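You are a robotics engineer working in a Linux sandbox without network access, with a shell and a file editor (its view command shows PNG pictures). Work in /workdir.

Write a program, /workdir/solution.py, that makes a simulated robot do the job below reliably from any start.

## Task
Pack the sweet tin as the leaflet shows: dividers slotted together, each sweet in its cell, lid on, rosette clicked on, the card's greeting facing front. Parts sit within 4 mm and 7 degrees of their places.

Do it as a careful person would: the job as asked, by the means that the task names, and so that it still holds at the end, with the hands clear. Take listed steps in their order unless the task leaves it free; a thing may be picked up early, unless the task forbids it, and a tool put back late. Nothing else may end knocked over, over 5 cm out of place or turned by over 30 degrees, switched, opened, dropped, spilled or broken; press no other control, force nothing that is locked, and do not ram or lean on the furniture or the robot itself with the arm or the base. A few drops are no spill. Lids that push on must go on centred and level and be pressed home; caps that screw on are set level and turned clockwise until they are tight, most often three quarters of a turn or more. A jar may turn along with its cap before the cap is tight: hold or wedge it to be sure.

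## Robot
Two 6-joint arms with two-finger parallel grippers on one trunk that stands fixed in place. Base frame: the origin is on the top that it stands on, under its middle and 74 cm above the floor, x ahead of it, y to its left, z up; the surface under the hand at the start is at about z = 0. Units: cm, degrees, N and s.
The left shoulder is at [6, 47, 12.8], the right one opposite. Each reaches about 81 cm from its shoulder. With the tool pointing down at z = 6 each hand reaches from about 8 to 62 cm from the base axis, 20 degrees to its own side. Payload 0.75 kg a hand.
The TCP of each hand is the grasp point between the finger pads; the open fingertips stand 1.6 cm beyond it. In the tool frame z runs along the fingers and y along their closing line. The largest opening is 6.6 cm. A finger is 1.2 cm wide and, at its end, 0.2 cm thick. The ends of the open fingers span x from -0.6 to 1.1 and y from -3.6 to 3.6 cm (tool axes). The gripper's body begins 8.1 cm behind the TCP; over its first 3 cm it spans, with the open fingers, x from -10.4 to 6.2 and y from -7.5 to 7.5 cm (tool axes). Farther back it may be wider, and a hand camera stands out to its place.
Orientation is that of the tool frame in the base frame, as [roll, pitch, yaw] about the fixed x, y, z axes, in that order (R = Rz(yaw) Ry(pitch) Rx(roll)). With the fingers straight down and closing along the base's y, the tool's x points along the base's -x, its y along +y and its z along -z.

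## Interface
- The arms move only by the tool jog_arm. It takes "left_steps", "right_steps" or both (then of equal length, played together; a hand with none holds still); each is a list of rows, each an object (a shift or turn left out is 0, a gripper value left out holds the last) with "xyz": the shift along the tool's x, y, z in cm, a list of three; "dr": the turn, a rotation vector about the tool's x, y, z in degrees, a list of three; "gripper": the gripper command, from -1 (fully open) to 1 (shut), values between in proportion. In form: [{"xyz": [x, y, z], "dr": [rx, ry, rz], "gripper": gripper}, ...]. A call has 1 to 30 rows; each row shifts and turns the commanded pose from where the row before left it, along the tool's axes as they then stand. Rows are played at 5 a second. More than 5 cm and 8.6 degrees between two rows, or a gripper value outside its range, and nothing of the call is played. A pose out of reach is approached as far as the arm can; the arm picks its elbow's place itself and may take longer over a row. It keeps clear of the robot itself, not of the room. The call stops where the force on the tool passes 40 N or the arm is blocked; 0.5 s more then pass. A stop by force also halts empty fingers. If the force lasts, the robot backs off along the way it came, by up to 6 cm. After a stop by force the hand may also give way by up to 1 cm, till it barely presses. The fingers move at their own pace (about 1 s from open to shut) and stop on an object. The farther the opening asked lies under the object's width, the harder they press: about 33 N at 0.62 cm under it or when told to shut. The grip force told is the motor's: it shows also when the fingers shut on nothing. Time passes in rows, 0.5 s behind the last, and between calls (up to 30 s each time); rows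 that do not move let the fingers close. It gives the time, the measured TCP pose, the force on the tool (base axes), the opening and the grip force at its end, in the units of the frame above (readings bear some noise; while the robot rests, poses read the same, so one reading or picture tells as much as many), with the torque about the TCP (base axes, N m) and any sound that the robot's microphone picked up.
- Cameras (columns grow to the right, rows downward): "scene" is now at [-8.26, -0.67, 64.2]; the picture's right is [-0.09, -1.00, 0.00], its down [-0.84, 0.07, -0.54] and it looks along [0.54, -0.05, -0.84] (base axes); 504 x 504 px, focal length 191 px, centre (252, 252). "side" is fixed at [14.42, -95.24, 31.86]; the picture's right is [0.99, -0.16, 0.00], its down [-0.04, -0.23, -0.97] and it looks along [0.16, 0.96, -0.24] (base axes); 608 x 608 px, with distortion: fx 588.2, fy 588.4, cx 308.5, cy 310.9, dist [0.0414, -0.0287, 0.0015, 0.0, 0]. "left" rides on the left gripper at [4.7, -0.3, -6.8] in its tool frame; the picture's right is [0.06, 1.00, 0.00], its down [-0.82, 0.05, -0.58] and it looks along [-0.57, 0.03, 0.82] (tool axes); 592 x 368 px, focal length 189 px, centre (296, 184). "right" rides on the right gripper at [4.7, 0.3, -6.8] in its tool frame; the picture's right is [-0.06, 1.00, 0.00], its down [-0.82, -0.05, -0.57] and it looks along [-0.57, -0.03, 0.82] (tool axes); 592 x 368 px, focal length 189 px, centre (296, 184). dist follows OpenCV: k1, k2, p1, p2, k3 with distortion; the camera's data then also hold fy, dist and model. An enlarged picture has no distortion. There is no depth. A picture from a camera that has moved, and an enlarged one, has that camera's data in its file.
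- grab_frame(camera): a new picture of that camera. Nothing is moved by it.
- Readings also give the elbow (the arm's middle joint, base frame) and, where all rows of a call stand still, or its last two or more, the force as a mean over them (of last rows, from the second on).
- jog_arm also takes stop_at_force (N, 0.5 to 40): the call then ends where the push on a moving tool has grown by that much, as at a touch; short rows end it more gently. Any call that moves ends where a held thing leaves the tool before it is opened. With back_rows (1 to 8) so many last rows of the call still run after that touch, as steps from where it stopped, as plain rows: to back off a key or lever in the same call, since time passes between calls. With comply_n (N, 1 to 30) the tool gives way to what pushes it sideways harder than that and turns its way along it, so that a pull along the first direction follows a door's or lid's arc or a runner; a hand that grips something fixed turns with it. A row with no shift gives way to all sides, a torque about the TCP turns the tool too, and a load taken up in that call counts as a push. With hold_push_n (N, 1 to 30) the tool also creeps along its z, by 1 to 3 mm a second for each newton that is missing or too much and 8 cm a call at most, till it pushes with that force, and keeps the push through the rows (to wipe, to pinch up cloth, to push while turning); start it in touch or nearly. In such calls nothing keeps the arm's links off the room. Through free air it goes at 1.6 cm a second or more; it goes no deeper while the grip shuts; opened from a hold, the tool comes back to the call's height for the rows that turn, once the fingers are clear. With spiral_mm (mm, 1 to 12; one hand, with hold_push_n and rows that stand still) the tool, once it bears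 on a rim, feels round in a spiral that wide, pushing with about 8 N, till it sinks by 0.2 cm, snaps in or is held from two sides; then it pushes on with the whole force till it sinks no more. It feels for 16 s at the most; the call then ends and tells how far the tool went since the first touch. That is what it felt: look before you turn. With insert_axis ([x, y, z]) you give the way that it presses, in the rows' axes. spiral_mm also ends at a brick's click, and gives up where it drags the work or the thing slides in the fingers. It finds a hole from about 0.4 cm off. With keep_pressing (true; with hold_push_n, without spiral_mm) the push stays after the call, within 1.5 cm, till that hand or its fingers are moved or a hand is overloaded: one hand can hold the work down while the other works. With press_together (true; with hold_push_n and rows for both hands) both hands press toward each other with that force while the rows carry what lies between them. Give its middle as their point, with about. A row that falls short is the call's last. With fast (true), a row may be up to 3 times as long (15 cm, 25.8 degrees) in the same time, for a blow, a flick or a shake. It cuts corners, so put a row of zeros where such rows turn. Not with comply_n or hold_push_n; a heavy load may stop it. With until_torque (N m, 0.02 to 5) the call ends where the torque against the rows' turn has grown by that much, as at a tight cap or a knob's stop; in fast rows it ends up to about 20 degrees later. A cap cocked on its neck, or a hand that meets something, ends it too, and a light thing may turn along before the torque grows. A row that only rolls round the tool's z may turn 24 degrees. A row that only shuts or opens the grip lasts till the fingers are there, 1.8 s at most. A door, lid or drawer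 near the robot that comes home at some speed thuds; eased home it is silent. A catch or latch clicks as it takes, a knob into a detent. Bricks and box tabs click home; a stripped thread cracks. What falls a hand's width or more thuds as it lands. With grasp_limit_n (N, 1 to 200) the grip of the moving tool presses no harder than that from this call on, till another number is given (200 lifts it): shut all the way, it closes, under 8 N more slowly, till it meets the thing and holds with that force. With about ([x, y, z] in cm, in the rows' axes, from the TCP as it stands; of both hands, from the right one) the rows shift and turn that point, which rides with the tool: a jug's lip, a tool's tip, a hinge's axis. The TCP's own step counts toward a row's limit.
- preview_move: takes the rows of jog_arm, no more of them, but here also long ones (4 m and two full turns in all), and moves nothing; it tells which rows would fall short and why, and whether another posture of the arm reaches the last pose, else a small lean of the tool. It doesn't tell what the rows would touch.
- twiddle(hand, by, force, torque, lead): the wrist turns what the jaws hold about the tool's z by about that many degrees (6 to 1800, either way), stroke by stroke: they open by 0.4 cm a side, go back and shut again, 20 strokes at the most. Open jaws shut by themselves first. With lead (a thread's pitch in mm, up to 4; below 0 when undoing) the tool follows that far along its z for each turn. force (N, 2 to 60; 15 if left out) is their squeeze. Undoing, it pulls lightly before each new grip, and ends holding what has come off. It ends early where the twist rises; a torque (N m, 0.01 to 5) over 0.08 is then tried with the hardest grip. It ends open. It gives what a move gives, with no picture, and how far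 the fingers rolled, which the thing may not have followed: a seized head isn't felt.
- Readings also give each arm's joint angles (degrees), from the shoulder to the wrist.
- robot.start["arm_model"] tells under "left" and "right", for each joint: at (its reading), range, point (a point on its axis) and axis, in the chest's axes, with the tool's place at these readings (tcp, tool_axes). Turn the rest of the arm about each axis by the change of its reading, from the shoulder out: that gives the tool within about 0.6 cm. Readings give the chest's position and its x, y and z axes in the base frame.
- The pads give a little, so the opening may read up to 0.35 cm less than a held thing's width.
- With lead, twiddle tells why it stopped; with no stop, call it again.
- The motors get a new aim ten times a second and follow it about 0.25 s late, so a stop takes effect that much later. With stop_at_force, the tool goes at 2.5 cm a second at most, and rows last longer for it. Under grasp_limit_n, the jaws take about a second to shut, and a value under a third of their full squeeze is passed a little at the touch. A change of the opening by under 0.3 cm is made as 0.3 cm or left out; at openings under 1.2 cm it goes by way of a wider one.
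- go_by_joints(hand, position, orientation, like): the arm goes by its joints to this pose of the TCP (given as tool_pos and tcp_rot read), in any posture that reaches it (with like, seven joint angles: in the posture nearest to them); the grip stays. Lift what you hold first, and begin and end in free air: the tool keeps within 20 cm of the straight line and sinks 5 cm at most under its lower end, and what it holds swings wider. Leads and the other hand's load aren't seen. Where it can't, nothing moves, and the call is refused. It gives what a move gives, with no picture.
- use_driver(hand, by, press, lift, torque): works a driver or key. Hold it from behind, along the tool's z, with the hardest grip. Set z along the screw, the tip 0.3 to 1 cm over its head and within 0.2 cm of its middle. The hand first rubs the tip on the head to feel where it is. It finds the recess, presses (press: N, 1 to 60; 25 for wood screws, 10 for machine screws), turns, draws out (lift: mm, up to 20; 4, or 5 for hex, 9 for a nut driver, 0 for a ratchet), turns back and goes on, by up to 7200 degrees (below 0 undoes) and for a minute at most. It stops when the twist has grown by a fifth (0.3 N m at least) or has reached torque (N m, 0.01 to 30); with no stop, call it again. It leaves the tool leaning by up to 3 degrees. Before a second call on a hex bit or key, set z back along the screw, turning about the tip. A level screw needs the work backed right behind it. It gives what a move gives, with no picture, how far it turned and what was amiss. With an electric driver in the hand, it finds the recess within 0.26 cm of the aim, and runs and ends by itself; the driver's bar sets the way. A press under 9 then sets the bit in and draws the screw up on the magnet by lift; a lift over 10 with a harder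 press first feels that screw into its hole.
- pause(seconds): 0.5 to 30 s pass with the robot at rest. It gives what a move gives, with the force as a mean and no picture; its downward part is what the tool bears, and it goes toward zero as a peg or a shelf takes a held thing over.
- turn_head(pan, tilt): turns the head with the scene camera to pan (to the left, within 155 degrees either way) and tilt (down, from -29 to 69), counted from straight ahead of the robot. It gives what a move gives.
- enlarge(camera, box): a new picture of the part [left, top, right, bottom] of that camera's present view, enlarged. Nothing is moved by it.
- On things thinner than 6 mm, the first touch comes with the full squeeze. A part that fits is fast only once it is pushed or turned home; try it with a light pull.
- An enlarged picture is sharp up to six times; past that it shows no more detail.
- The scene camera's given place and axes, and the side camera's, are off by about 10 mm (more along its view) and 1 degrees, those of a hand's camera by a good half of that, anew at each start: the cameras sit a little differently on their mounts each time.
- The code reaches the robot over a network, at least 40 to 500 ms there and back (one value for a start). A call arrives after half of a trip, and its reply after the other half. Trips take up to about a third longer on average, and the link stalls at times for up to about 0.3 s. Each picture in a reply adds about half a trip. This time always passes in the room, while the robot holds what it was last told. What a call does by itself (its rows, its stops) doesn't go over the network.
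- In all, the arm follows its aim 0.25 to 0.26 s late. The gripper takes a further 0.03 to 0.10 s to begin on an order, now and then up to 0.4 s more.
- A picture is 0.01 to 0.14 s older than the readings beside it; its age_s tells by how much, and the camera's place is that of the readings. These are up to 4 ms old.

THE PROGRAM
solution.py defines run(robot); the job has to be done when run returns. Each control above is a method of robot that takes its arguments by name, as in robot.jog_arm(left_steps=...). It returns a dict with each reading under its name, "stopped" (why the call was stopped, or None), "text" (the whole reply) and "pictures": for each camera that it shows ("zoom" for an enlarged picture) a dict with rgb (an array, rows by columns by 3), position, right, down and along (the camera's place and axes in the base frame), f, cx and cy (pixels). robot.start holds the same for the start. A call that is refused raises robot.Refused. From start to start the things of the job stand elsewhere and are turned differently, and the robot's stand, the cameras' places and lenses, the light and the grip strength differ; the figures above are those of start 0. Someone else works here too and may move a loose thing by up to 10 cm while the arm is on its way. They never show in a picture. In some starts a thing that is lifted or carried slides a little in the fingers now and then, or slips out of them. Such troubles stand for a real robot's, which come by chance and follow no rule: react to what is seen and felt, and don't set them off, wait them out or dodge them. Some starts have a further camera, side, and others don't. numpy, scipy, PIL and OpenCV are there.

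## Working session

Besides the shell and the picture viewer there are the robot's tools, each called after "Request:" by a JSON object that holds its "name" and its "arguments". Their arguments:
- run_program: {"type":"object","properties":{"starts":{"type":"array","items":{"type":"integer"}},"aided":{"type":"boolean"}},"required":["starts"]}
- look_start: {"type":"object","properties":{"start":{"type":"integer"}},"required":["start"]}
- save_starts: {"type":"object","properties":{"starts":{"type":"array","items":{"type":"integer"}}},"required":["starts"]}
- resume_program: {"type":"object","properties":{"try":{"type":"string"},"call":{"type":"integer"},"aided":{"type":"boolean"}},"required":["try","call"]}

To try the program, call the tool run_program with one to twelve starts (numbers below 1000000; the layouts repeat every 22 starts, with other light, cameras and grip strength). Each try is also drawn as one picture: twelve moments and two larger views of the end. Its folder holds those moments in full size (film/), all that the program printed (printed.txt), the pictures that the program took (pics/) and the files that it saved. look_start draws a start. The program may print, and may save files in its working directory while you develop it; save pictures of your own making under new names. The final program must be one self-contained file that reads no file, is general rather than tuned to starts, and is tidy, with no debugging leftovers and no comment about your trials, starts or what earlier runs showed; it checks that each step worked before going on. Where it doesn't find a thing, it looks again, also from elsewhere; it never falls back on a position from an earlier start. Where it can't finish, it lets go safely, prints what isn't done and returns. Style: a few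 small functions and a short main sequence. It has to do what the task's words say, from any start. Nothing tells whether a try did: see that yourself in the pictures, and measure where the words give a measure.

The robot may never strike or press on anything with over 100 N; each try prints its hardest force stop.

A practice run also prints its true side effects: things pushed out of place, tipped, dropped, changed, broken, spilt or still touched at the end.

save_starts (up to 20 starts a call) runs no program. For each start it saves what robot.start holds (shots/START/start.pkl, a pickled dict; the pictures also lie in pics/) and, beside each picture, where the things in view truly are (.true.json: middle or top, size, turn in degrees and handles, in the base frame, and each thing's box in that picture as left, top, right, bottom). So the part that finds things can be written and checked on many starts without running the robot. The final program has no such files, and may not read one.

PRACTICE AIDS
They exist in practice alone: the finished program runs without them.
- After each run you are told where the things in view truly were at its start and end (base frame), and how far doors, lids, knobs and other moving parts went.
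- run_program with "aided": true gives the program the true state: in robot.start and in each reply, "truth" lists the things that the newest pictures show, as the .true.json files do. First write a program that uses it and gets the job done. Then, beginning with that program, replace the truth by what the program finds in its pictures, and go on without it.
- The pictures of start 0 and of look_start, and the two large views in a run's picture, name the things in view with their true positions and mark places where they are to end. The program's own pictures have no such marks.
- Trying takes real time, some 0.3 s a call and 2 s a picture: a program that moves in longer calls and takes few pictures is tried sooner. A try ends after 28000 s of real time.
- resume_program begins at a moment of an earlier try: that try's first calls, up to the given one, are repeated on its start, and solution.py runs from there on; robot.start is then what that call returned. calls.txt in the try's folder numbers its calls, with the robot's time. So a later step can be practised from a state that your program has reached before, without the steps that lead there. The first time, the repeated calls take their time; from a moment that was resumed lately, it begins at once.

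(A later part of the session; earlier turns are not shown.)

```bash
cd /workdir; for s in 0 3 13 18; do echo "=== $s"; grep -E "TROUBLE|STATE|calibrated|^tin|ready|took|inspect" runs/034_start$s/printed.txt | cut -c1-130 | head -90; done
```

```text
=== 0
tin [37.38 -2.06  0.    0.    0.   90.15] berth [20.  -1.2  0.   0.   0.  90. ]
calibrated left 3 0.42 [ 0.   -0.03 -0.97  0.98 -2.1   0.34] [-1.15  0.41 -0.    0.    0.    0.22]
took tin 0.28 [-0.03 -0.01  0.11  0.07 -0.   -0.1 ]
calibrated left 6 0.78 [ 0.   -0.09 -0.71  1.21 -2.74 -0.03] [-1.12  0.49  0.05  0.    0.    0.47]
calibrated right 6 1.61 [ 0.    0.19 -0.71  0.29  0.74 -1.51] [-0.01  0.7   0.08  0.    0.   -0.39]
ready [ 19.96  -1.17   0.     0.     0.   -89.14]
STATE s0 call 95 time 136.8
took long divider 0.07 [ 0.    0.06 -0.01 -0.2   0.01 -0.02]
TROUBLE the long divider does not line up
tin [ 19.96  -1.19   0.     0.     0.   -89.16] berth [ 20.  -1.   0.   0.   0. -90.]
inspect long divider 0.86 [-0.04  0.14 -0.1  -0.   -0.13 -0.16]
STATE s1 call 278 time 335.7
took long divider 0.07 [-0.21 -0.06  0.03 -0.14 -0.05 -0.12]
inspect long divider 0.86 [ 0.02  0.07 -0.07 -0.    0.16  0.15]
STATE s2 call 339 time 412.6
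took short divider 0.07 [-0.01 -0.01 -0.15  0.2   0.02  0.05]
inspect short divider 0.86 [-0.08 -0.1   0.03 -0.    0.38  0.29]
STATE s3 call 388 time 473.7
took short divider 0.07 [ 0.01 -0.06 -0.16  0.17 -0.03 -0.17]
inspect short divider 0.86 [-0.09 -0.2  -0.08 -0.    0.92  0.43]
STATE s4 call 449 time 552.5
took short divider 0.07 [-0.09 -0.08 -0.06  0.01  0.03  0.  ]
inspect short divider 0.83 [ 0.07  0.02  0.04 -0.    0.35  0.43]
STATE s5 call 498 time 618.6
took carrot barfi 3.52 [-0.07 -0.14 -0.04  0.04 -0.11 -0.09]
inspect carrot barfi 0.92 [-0.02 -0.09  0.08 -0.   -0.    0.  ]
STATE s6 call 541 time 668.7
took carrot barfi 3.52 [ 0.   -0.08 -0.06 -0.14 -0.29  0.15]
inspect carrot barfi 0.97 [-0.09  0.01 -0.04  0.    0.    0.  ]
STATE s7 call 581 time 727.0
took carrot barfi 3.52 [ 0.01 -0.   -0.02  0.04 -0.36 -0.  ]
inspect carrot barfi 0.95 [-0.02 -0.03 -0.07  0.   -0.    0.  ]
STATE s8 call 624 time 790.1
took besan laddoo 3.4 [-0.06 -0.01 -0.13 -0.   -0.25  0.03]
inspect besan laddoo 0.9 [ 0.05  0.2   0.08 -0.   -0.   -0.  ]
STATE s9 call 667 time 837.5
took besan laddoo 3.45 [-0.01 -0.12 -0.16 -0.08 -0.35 -0.1 ]
inspect besan laddoo 0.95 [ 0.11 -0.2  -0.08 -0.   -0.   -0.  ]
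STATE s10 call 702 time 880.9
took besan laddoo 3.4 [-0.05 -0.08 -0.05 -0.01 -0.04  0.22]
inspect besan laddoo 0.9 [ 0.    0.12 -0.12 -0.   -0.    0.  ]
STATE s11 call 737 time 929.2
took pista peda 3.5 [-0.07 -0.12 -0.02  0.04  0.06 -0.1 ]
inspect pista peda 0.96 [ 0.02  0.01 -0.14 -0.   -0.    0.  ]
STATE s12 call 775 time 975.3
took pista peda 3.52 [ 0.03  0.01 -0.09  0.09 -0.09  0.01]
inspect pista peda 0.95 [ 0.14  0.04  0.11  0.   -0.    0.  ]
STATE s13 call 809 time 1020.3
took pista peda 3.47 [ 0.03 -0.04 -0.19 -0.04  0.17 -0.11]
inspect pista peda 0.95 [ 0.    0.   -0.09 -0.   -0.    0.  ]
STATE s14 call 847 time 1072.9
took coconut laddoo 3.45 [ 0.18  0.04 -0.04 -0.11 -0.01  0.05]
inspect coconut laddoo 0.86 [-0.2   0.01  0.11 -0.   -0.   -0.  ]
STATE s15 call 893 time 1130.6
took coconut laddoo 3.45 [-0.08 -0.01 -0.04  0.1  -0.21 -0.17]
TROUBLE the tin is not where it was
tin [ 19.94  -1.4    0.     0.     0.   -89.38] berth [ 20.   -0.8   0.    0.    0.  -90. ]
TROUBLE the left arm fell short: stopped in row 12 (left hand): the held thing left the tool; the commanded pose is now the measur
tin [ 19.94  -1.4    0.     0.     0.   -89.38] berth [ 20.   -0.8   0.    0.    0.  -90. ]
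inspect coconut laddoo 0.13 [ 0.55 -0.1   0.13 -0.   -0.    0.  ]
took coconut laddoo 3.45 [ 0.01  0.01 -0.05 -0.06  0.06  0.25]
TROUBLE the tin is not where it was
tin [ 19.94  -1.4    0.     0.     0.   -89.38] berth [ 20.   -0.8   0.    0.    0.  -90. ]
TROUBLE the tin is not where it was
tin [ 19.94  -1.4    0.     0.     0.   -89.38] berth [ 20.   -0.8   0.    0.    0.  -90. ]
TROUBLE the tin is not where it was
tin [ 19.94  -1.4    0.     0.     0.   -89.38] berth [ 20.   -0.8   0.    0.    0.  -90. ]
TROUBLE the tin is not where it was
=== 3
tin [40.84  1.41  0.    0.    0.    2.2 ] berth [20.  2.  0.  0.  0.  0.]
calibrated left 3 1.24 [ 0.   -0.62  0.86  4.11  0.18 -0.23] [ 2.23 -0.88  0.07  0.    0.    3.1 ]
took tin 0.27 [-0.09  0.   -0.08  0.04 -0.17  0.12]
TROUBLE the left arm fell short: out of reach
tin [20.83  3.01  0.    0.    0.    0.89] berth [20.  2.  0.  0.  0.  0.]
calibrated left 6 0.81 [ 0.    0.24 -0.34  4.45  0.63  1.16] [1.95 0.6  0.1  0.   0.   1.52]
calibrated right 6 1.38 [ 0.    0.3  -1.09  3.04  0.48  0.47] [ 1.19  0.64  0.17  0.    0.   -2.16]
ready [20.83  3.01  0.    0.    0.    0.89]
STATE s0 call 105 time 131.7
took long divider 0.08 [-0.19 -0.04 -0.08  0.06 -0.07  0.35]
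inspect long divider 0.85 [-0.03 -0.01  0.02  0.    0.06 -0.03]
STATE s1 call 161 time 196.0
took long divider 0.08 [0.01 0.02 0.06 0.04 0.08 0.08]
inspect long divider 0.85 [ 0.03  0.01  0.01  0.    0.04 -0.09]
STATE s2 call 223 time 274.7
took short divider 0.08 [-0.19 -0.01  0.07  0.17  0.01 -0.03]
inspect short divider 0.96 [ 0.02 -0.02  0.04  0.    0.48 -0.13]
STATE s3 call 274 time 335.5
took short divider 0.08 [-0.3   0.02  0.14 -0.11 -0.12 -0.2 ]
inspect short divider 0.21 [-0.24 -0.01  0.88 -0.   -8.04 -0.07]
took short divider 0.08 [-0.21 -0.01  0.04  0.16 -0.12  0.15]
TROUBLE the short divider is not to be made out in the hand
tin [20.87  3.34  0.    0.    0.    0.74] berth [20.  2.  0.  0.  0.  0.]
TROUBLE the short divider is not to be made out in the hand
tin [20.89  3.34  0.    0.    0.    0.75] berth [20.  2.  0.  0.  0.  0.]
TROUBLE the short divider is not to be made out in the hand
tin [20.71  1.9   0.    0.    0.   -0.08] berth [20.  2.  0.  0.  0.  0.]
TROUBLE the short divider is not to be made out in the hand
tin [20.71  1.89  0.    0.    0.   -0.09] berth [20.  2.  0.  0.  0.  0.]
TROUBLE the short divider is not to be made out in the hand
tin [20.71  1.89  0.    0.    0.   -0.09] berth [20.  2.  0.  0.  0.  0.]
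TROUBLE the short divider is not to be made out in the hand
=== 13
tin [41.58  6.03  0.    0.    0.   87.72] berth [20.  4.  0.  0.  0. 90.]
calibrated left 3 0.49 [ 0.   -0.14  0.07  1.49  3.61  0.96] [ 0.29  0.69  0.04  0.    0.   -0.03]
took tin 0.29 [-0.04  0.05  0.03  0.03  0.1   0.05]
calibrated left 6 1.06 [ 0.   -0.34  0.19  1.46  3.68  1.05] [ 0.27  0.6   0.03  0.    0.   -0.04]
calibrated right 6 1.48 [ 0.    0.39 -0.5   0.57  1.97  1.59] [-0.76  0.68  0.18  0.    0.   -1.06]
ready [ 19.88   4.25   0.     0.     0.   -88.81]
STATE s0 call 92 time 130.6
took long divider 0.09 [-0.04  0.02  0.02 -0.17 -0.17  0.44]
TROUBLE the tin is not where it was
tin [ 14.72   3.02   0.     0.     0.   -85.12] berth [ 20.    3.2   0.    0.    0.  -90. ]
TROUBLE the right arm fell short: out of reach
tin [ 14.72   3.02   0.     0.     0.   -85.11] berth [ 20.    3.2   0.    0.    0.  -90. ]
TROUBLE the right arm fell short: out of reach
tin [ 14.72   3.02   0.     0.     0.   -85.12] berth [ 20.    3.2   0.    0.    0.  -90. ]
TROUBLE the right arm fell short: out of reach
tin [ 14.72   3.02   0.     0.     0.   -85.12] berth [ 20.    3.2   0.    0.    0.  -90. ]
TROUBLE the right arm fell short: out of reach
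tin [ 14.72   3.02   0.     0.     0.   -85.12] berth [ 20.    3.2   0.    0.    0.  -90. ]
TROUBLE the right arm fell short: out of reach
=== 18
tin [42.68 -0.57  0.    0.    0.   89.27] berth [20.   0.2  0.   0.   0.  90. ]
calibrated right 3 0.9 [ 0.   -0.24 -0.36  6.08 -0.25 -1.53] [ 1.72 -1.14  0.08  0.    0.   -3.4 ]
took tin 0.26 [ 0.07  0.   -0.11  0.06 -0.03 -0.1 ]
calibrated left 6 1.3 [0.   0.54 0.46 1.97 0.96 3.7 ] [ 1.34 -1.66 -0.06  0.    0.    0.44]
calibrated right 6 1.22 [ 0.   -0.02 -0.22  5.43 -1.07 -1.02] [ 1.15 -1.69  0.19  0.    0.   -2.92]
ready [ 19.75  -0.36   0.    -0.    -0.   -90.36]
STATE s0 call 96 time 155.0
took long divider 0.07 [-0.08 -0.06 -0.    0.26 -0.04 -0.13]
inspect long divider 0.86 [ 0.08  0.09  0.01 -0.    0.45  0.16]
STATE s1 call 165 time 236.8
took long divider 0.07 [ 0.07 -0.06 -0.01  0.28 -0.18 -0.23]
inspect long divider 0.84 [-0.03  0.02  0.01 -0.   -0.08 -0.01]
STATE s2 call 241 time 334.1
took short divider 0.07 [-0.01 -0.01 -0.05  0.16  0.05  0.06]
inspect short divider 0.82 [ 0.04 -0.03  0.03 -0.    0.65  0.21]
STATE s3 call 301 time 420.0
took short divider 0.1 [0.08 0.04 0.36 0.06 0.1  0.12]
inspect short divider 0.7 [-0.13 -0.19 -0.18 -0.    0.63  0.29]
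STATE s4 call 347 time 494.4
took short divider 0.1 [-0.11  0.04  0.06  0.03  0.06 -0.02]
inspect short divider 0.71 [ 0.26 -0.2   0.11 -0.    0.67  0.33]
STATE s5 call 408 time 588.7
took carrot barfi 3.4 [-0.04 -0.02  0.02  0.06  0.08  0.07]
inspect carrot barfi 0.94 [ 0.06 -0.09 -0.04 -0.    0.    0.  ]
STATE s6 call 450 time 646.9
took carrot barfi 3.4 [ 0.04 -0.02  0.06 -0.13  0.06  0.13]
inspect carrot barfi 0.97 [ 0.08 -0.14  0.02  0.   -0.    0.  ]
STATE s7 call 489 time 707.8
took carrot barfi 3.37 [-0.08 -0.06 -0.04 -0.16 -0.21  0.03]
inspect carrot barfi 0.99 [-0.01  0.03 -0.11  0.   -0.   -0.  ]
STATE s8 call 524 time 761.8
took besan laddoo 3.0 [-0.04 -0.02  0.06  0.12 -0.22 -0.14]
TROUBLE the fingers did not close on the besan laddoo
tin [ 19.75  -0.41   0.    -0.    -0.   -90.29] berth [ 20.   -0.4   0.    0.    0.  -90. ]
took besan laddoo 2.61 [-0.07 -0.02 -0.15  0.03 -0.04  0.18]
TROUBLE the fingers did not close on the besan laddoo
tin [ 19.75  -0.41   0.    -0.    -0.   -90.29] berth [ 20.   -0.4   0.    0.    0.  -90. ]
took besan laddoo 2.87 [-0.06 -0.01 -0.04  0.04 -0.14  0.17]
TROUBLE the fingers did not close on the besan laddoo
tin [ 19.75  -0.41   0.    -0.    -0.   -90.29] berth [ 20.   -0.4   0.    0.    0.  -90. ]
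took besan laddoo 2.57 [-0.08  0.07 -0.17  0.06 -0.34 -0.13]
TROUBLE the fingers did not close on the besan laddoo
tin [ 19.75  -0.4    0.    -0.    -0.   -90.28] berth [ 20.   -0.4   0.    0.    0.  -90. ]
took besan laddoo 2.9 [-0.12 -0.   -0.03  0.15 -0.05 -0.03]
TROUBLE the fingers did not close on the besan laddoo
tin [ 19.75  -0.4    0.    -0.    -0.   -90.29] berth [ 20.   -0.4   0.    0.    0.  -90. ]
took besan laddoo 2.67 [-0.17 -0.02 -0.13  0.08 -0.45 -0.04]
TROUBLE the fingers did not close on the besan laddoo
```

```bash
cd /workdir && ls && ls dev && wc -l src/*.py && cat src/a_geometry.py src/b_arm.py
```

```text
__pycache__
build.py
cal.pkl
dev
mont.py
mos.pkl
pics
plot.py
runs
shots
solution.py
src
start0
t1.py
t10.py
t11.py
t12.py
t13.py
t14.py
t15.py
t16.py
t17.py
t18.py
t19.py
t2.py
t20.py
t21.py
t22.py
t3.py
t4.py
t5.py
t6.py
t7.py
t8.py
t9.py
v
__pycache__
base.py
dbg.py
exp.py
fit.py
sol.py
   59 src/a_geometry.py
  218 src/b_arm.py
  199 src/c_vision.py
  253 src/d_things.py
   88 src/e_cameras.py
  244 src/f_bench.py
  157 src/g_job.py
 1218 total
import cv2
import numpy as np
from scipy.spatial.transform import Rotation

inv, norm = np.linalg.inv, np.linalg.norm


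class Trouble(Exception):
    """A step did not work out."""


# ---------------------------------------------------------------- geometry (cm, degrees)

def pose(x=0., y=0., z=0., rx=0., ry=0., rz=0.):
    T = np.eye(4)
    T[:3, :3] = cv2.Rodrigues(np.radians([rx, ry, rz]).astype(float))[0]
    T[:3, 3] = x, y, z
    return T


def twist(T):
    return np.r_[T[:3, 3], Rotation.from_matrix(T[:3, :3]).as_rotvec(degrees=True)]


def frame(position, axes):
    return pose(*position, *Rotation.from_matrix(axes).as_rotvec(degrees=True))


def heading(T):
    return np.degrees(np.arctan2(T[1, 0], T[0, 0]))


def wrap(angle, period=360):
    return (angle + period / 2) % period - period / 2


def apply(T, points):
    return np.asarray(points, float) @ T[:3, :3].T + T[:3, 3]


def raised(T, height):
    return pose(z=height) @ T


def hand(x, y, z, yaw=0., tilt=0.):
    """Fingers down, camera looking toward yaw; a tilt swings the fingers to the camera's side."""
    return pose(x, y, z, rz=yaw) @ pose(ry=180 + tilt)


def least_squares(residual, x, spread, scale, rounds=3):
    """Robust Gauss-Newton with a prior of that spread about zero; gives x and its information."""
    x = np.array(x, float)
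    for _ in range(rounds):
        r = residual(x)
        J = np.stack([(residual(x + 1e-3 * e) - r) / 1e-3 for e in np.eye(len(x))], 1)
        weight = 1 / (1 + (r / scale) ** 2) ** 2
        information = J.T @ (J * weight[:, None])
        x -= np.linalg.solve(information + np.diag(1 / spread ** 2), J.T @ (r * weight) + x / spread ** 2)
    return x, information


# ---------------------------------------------------------------- arms

JOINTS = [0, 1, 3, 4, 5, 6]
MOUNTS = {'left': pose(4.71, -0.28, -6.85, -28.088, -26.431, 83.65),
          'right': pose(4.71, 0.28, -6.85, -26.87, -28.525, 90.236)}
FULL_OPENING = 6.6


def row(step):
    return {'xyz': step[:3].tolist(), 'dr': step[3:].tolist()}


class Arm:
    """One arm: kinematics with learnt joint offsets, and moves that make up for joint friction."""

    def __init__(self, robot, side):
        self.robot, self.side, self.reply = robot, side, robot.start
        model, chest = robot.start['arm_model'][side], np.array(robot.start['chest position'])
        self.zero = np.array(model['at'])[JOINTS]
        self.limits = np.array(model['range'])[JOINTS]
        self.pivots = np.array(model['point'])[JOINTS] + chest
        self.axes = np.array(model['axis'])[JOINTS]
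        self.axes /= norm(self.axes, axis=1)[:, None]
        self.tool_at_zero = frame(model['tcp'] + chest, np.transpose(model['tool_axes']))
        self.shoulder, self.sign = self.pivots[1], np.sign(self.pivots[1, 1])
        self.base, self.offsets, self.mount = np.eye(4), np.zeros(6), MOUNTS[side]
        self.lag_trim, self.camera = np.zeros((3, 6)), Camera(robot, self)
        self.q, self.command, self.load = self.zero, None, None
        self.take(robot.start)
        self.camera_bias = (robot.start['pictures'][side]['position']
                            - (self.forward(self.q)[0] @ self.mount)[:3, 3])

    def forward(self, q):
        """Tool pose and Jacobian for joint angles q."""
        T, axes, pivots = np.eye(4), [], []
        for axis, pivot, turn in zip(self.axes, self.pivots, q - self.zero):
            axes.append(T[:3, :3] @ axis)
            pivots.append(apply(T, pivot))
            link = pose(0, 0, 0, *axis * turn)
            link[:3, 3] = pivot - link[:3, :3] @ pivot
            T = T @ link
        T = T @ self.tool_at_zero
        return T, np.vstack([np.radians(np.cross(axes, T[:3, 3] - pivots)).T, np.transpose(axes)])

    def inverse(self, T, q):
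        """Joint angles near q for the tool pose T; None where there are none."""
        for _ in range(25):
            now, J = self.forward(q)
            error = np.r_[T[:3, 3] - now[:3, 3], twist(T @ inv(now))[3:]]
            if abs(error).max() < 2e-3:
                return q
            step = np.linalg.solve(J.T @ J + 1e-5 * np.eye(6), J.T @ error)
            q = q + step * min(1, 20 / abs(step).max())
        return None

    def true_pose(self, q):
        return self.base @ self.forward(q + self.offsets)[0]

    @property
    def tool(self):
        return self.true_pose(self.q)

    def joints_for(self, T):
        """Joint readings that put the tool at T, with the elbow up; None if out of reach."""
        T = inv(self.base) @ T
        wrist = apply(T, [0, 0, -20]) - self.shoulder
        if norm(wrist) > 59.8:
            return None
        bearing = np.degrees(np.arctan2(wrist[1], wrist[0]))
        roll = wrap(heading(T @ pose(rz=90)) - 90 - bearing)
        sense = np.sign(self.axes[0, 2])
        q = self.inverse(T, np.array([sense * bearing, 15, 70, 0, 95, -sense * roll]))
        if q is None:
            return None
        q = q - self.offsets
        q[5] = wrap(q[5])
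        return q if (q > self.limits[:, 0] + 3).all() and (q < self.limits[:, 1] - 3).all() else None

    def effort(self, T):
        """How awkward the pose T is for this arm: about 0 at ease, 100 and more out of reach."""
        stretch = norm(apply(inv(self.base) @ T, [0, 0, -20]) - self.shoulder)
        out = T[:2, 3] - self.shoulder[:2]
        turn = abs(wrap(heading(T @ pose(rz=90)) - 90 - np.degrees(np.arctan2(out[1], out[0]))))
        return (100 * (stretch > 59.5 or turn > 165) + 0.5 * max(0, stretch - 56) + turn / 360
                + turn / 30 * (norm(out) < 19))

    def reaches(self, *poses):
        """Whether the hand, open as it is, can pass through these poses without meeting the robot itself."""
        goals = [self.joints_for(T) for T in poses]
        if any(q is None for q in goals):
            return False
        self.anchor()
        path = self.route(goals[0], 12) + goals[1:]
        commands = [self.command] + [self.forward(q + self.lag(q, np.zeros(6, int)))[0] for q in path]
        rows = [row(twist(inv(A) @ B)) for A, B in zip(commands, commands[1:])]
        return 'fall short' not in self.robot.preview_move(**{self.side + '_steps': rows})['text']

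    def lag(self, q, ways):
        """How far the command has to lead each joint that moves in its way (-1, 0 or 1)."""
        reach = norm(self.forward(q)[0][:2, 3] - self.shoulder[:2])
        sag = np.array([0, -0.35 - 0.021 * reach, -0.4, 0, 0, 0])
        friction = np.array([0.13, 0.5 + 0.011 * reach, 0.45, 0.2, 0.22, 0.2])
        trim = np.where(ways == 0, self.lag_trim[[1, -1]].mean(0), self.lag_trim[ways, range(6)])
        return sag + ways * friction + trim

    def take(self, reply):
        """Keeps the readings of a reply."""
        self.reply = reply
        read = frame(reply[self.side + '_tool_pos'],
                     Rotation.from_euler('xyz', reply[self.side + '_tcp_rot'], degrees=True).as_matrix())
        coarse = np.array(reply[self.side + '_joint angles'])[JOINTS]
        fine = self.inverse(read, coarse)
        self.q = coarse if fine is None else fine
        self.opening = reply[self.side + '_grip_width']

    def jog(self, rows, **options):
        self.take(self.robot.jog_arm(**{self.side + '_steps': rows}, **options))
        stopped = self.reply['stopped']
        if stopped or 'out of reach' in self.reply['text']:
            self.command = None
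            if stopped and 'left the tool' in stopped:
                self.load = None
            raise Trouble('the %s arm fell short: %s' % (self.side, stopped or 'out of reach'))

    def anchor(self):
        """Where the commanded pose is not known, commands the one at which the hand rests."""
        if self.command is not None:
            return
        T = self.forward(self.q + self.lag(self.q, np.zeros(6, int)))[0]
        angles = Rotation.from_matrix(T[:3, :3]).as_euler('xyz', degrees=True)
        self.take(self.robot.go_by_joints(hand=self.side, position=T[:3, 3].tolist(), orientation=angles.tolist(),
                                          like=list(self.reply[self.side + '_joint angles'])))
        self.command = T

    def play(self, path):
        """Runs through these joint angles and leaves no joint pulling; gives each joint's last way."""
        self.anchor()
        ways, mark, commands = np.zeros(6, int), self.q, []
        for q in path:
            moved = abs(q - mark) > 0.025
            ways, mark = np.where(moved, np.sign(q - mark), ways).astype(int), np.where(moved, q, mark)
            commands.append(self.forward(q + self.lag(q, ways))[0])
        commands += commands[-1:] * 3 + [self.forward(path[-1] + self.lag(path[-1], 0 * ways))[0]]
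        rows = []
        for T in commands:
            step = twist(inv(self.command) @ T)
            parts = int(max(norm(step[:3]) / 4.9, norm(step[3:]) / 8.4)) + 1
            for k in range(parts, 0, -1):
                part = twist(inv(self.command) @ T) / k
                rows.append(row(part))
                self.command = self.command @ pose(*part)
        for first in range(0, len(rows), 30):
            self.jog(rows[first:first + 30])
        return ways

    def route(self, goal, pace):
        """Joint angles along a sweep round the shoulder to goal, at most pace cm a row."""
        ends = [self.true_pose(q)[:3, 3] - self.shoulder for q in (self.q, goal)]
        polar = np.array([[norm(p[:2]), np.arctan2(p[1], p[0]), p[2]] for p in ends])
        rows = int(1.3 * max(norm(ends[1] - ends[0]) / pace, abs(goal - self.q)[3:].max() / 2 / pace)) + 1
        path = []
        for t in np.arange(1, rows) / rows:
            t -= 0.3 * np.sin(2 * np.pi * t) / (2 * np.pi)
            q = self.q + t * (goal - self.q)
            radius, bearing, height = polar[0] + t * (polar[1] - polar[0])
            T = self.true_pose(q)
            T[:3, 3] = self.shoulder + [radius * np.cos(bearing), radius * np.sin(bearing), height]
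            exact = self.inverse(inv(self.base) @ T, q + self.offsets)
            path.append(q if exact is None else exact - self.offsets)
        return path + [goal]

    def move(self, T, pace=4., within=None, tries=5):
        """Goes to T; with within (cm), in free air, corrects until it is that near."""
        goal = self.joints_for(T)
        if goal is None:
            raise Trouble('the %s hand cannot reach %s' % (self.side, T[:3, 3].round(1)))
        ways = self.play(self.route(goal, pace))
        for _ in range(tries if within else 0):
            self.lag_trim[ways, range(6)] += np.clip(0.5 * (goal - self.q), -0.2, 0.2)
            miss = twist(inv(T) @ self.tool)
            if max(norm(miss[:3]), norm(miss[3:]) / 5) < within:
                break
            ways = self.play([goal])
        if norm((self.tool - T)[:3, 3]) > 1.5:
            self.command = None
            raise Trouble('something is in the way of the %s hand' % self.side)

    def rise(self, height, pace=1.):
        """Goes straight up, also where the commanded pose is not known."""
        if self.command is None:
            rows = int(height / pace) + 1
            self.jog([row(np.r_[self.tool[2, :3] * (height + 0.5) / rows, 0, 0, 0])] * rows)
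        else:
            self.move(raised(self.tool, height), pace)

    def press(self, force, **options):
        """Pushes straight down with that force."""
        self.command = None
        self.take(self.robot.jog_arm(**{self.side + '_steps': [{}] * 15}, hold_push_n=force, **options))

    def travel(self, T, height):
        """Goes to T with the TCP at least that high on the way."""
        if self.tool[2, 3] < height - 0.5 and norm((self.tool - T)[:2, 3]) > 2:
            self.rise(height - self.tool[2, 3], 2.)
        self.move(T)

    def park(self):
        T = hand(28, 36 * self.sign, 22, -20 * self.sign)
        if norm((self.tool - T)[:3, 3]) > 4:
            self.travel(T, 8)

    def grip(self, opening, force=200):
        """Sets the opening (0 shuts on whatever is between the fingers) and gives what it reads."""
        if opening == 0 or abs(opening - self.opening) > 0.15:
            self.jog([{'gripper': float(1 - 2 * opening / FULL_OPENING)}, {}], grasp_limit_n=force)
        return self.opening
```

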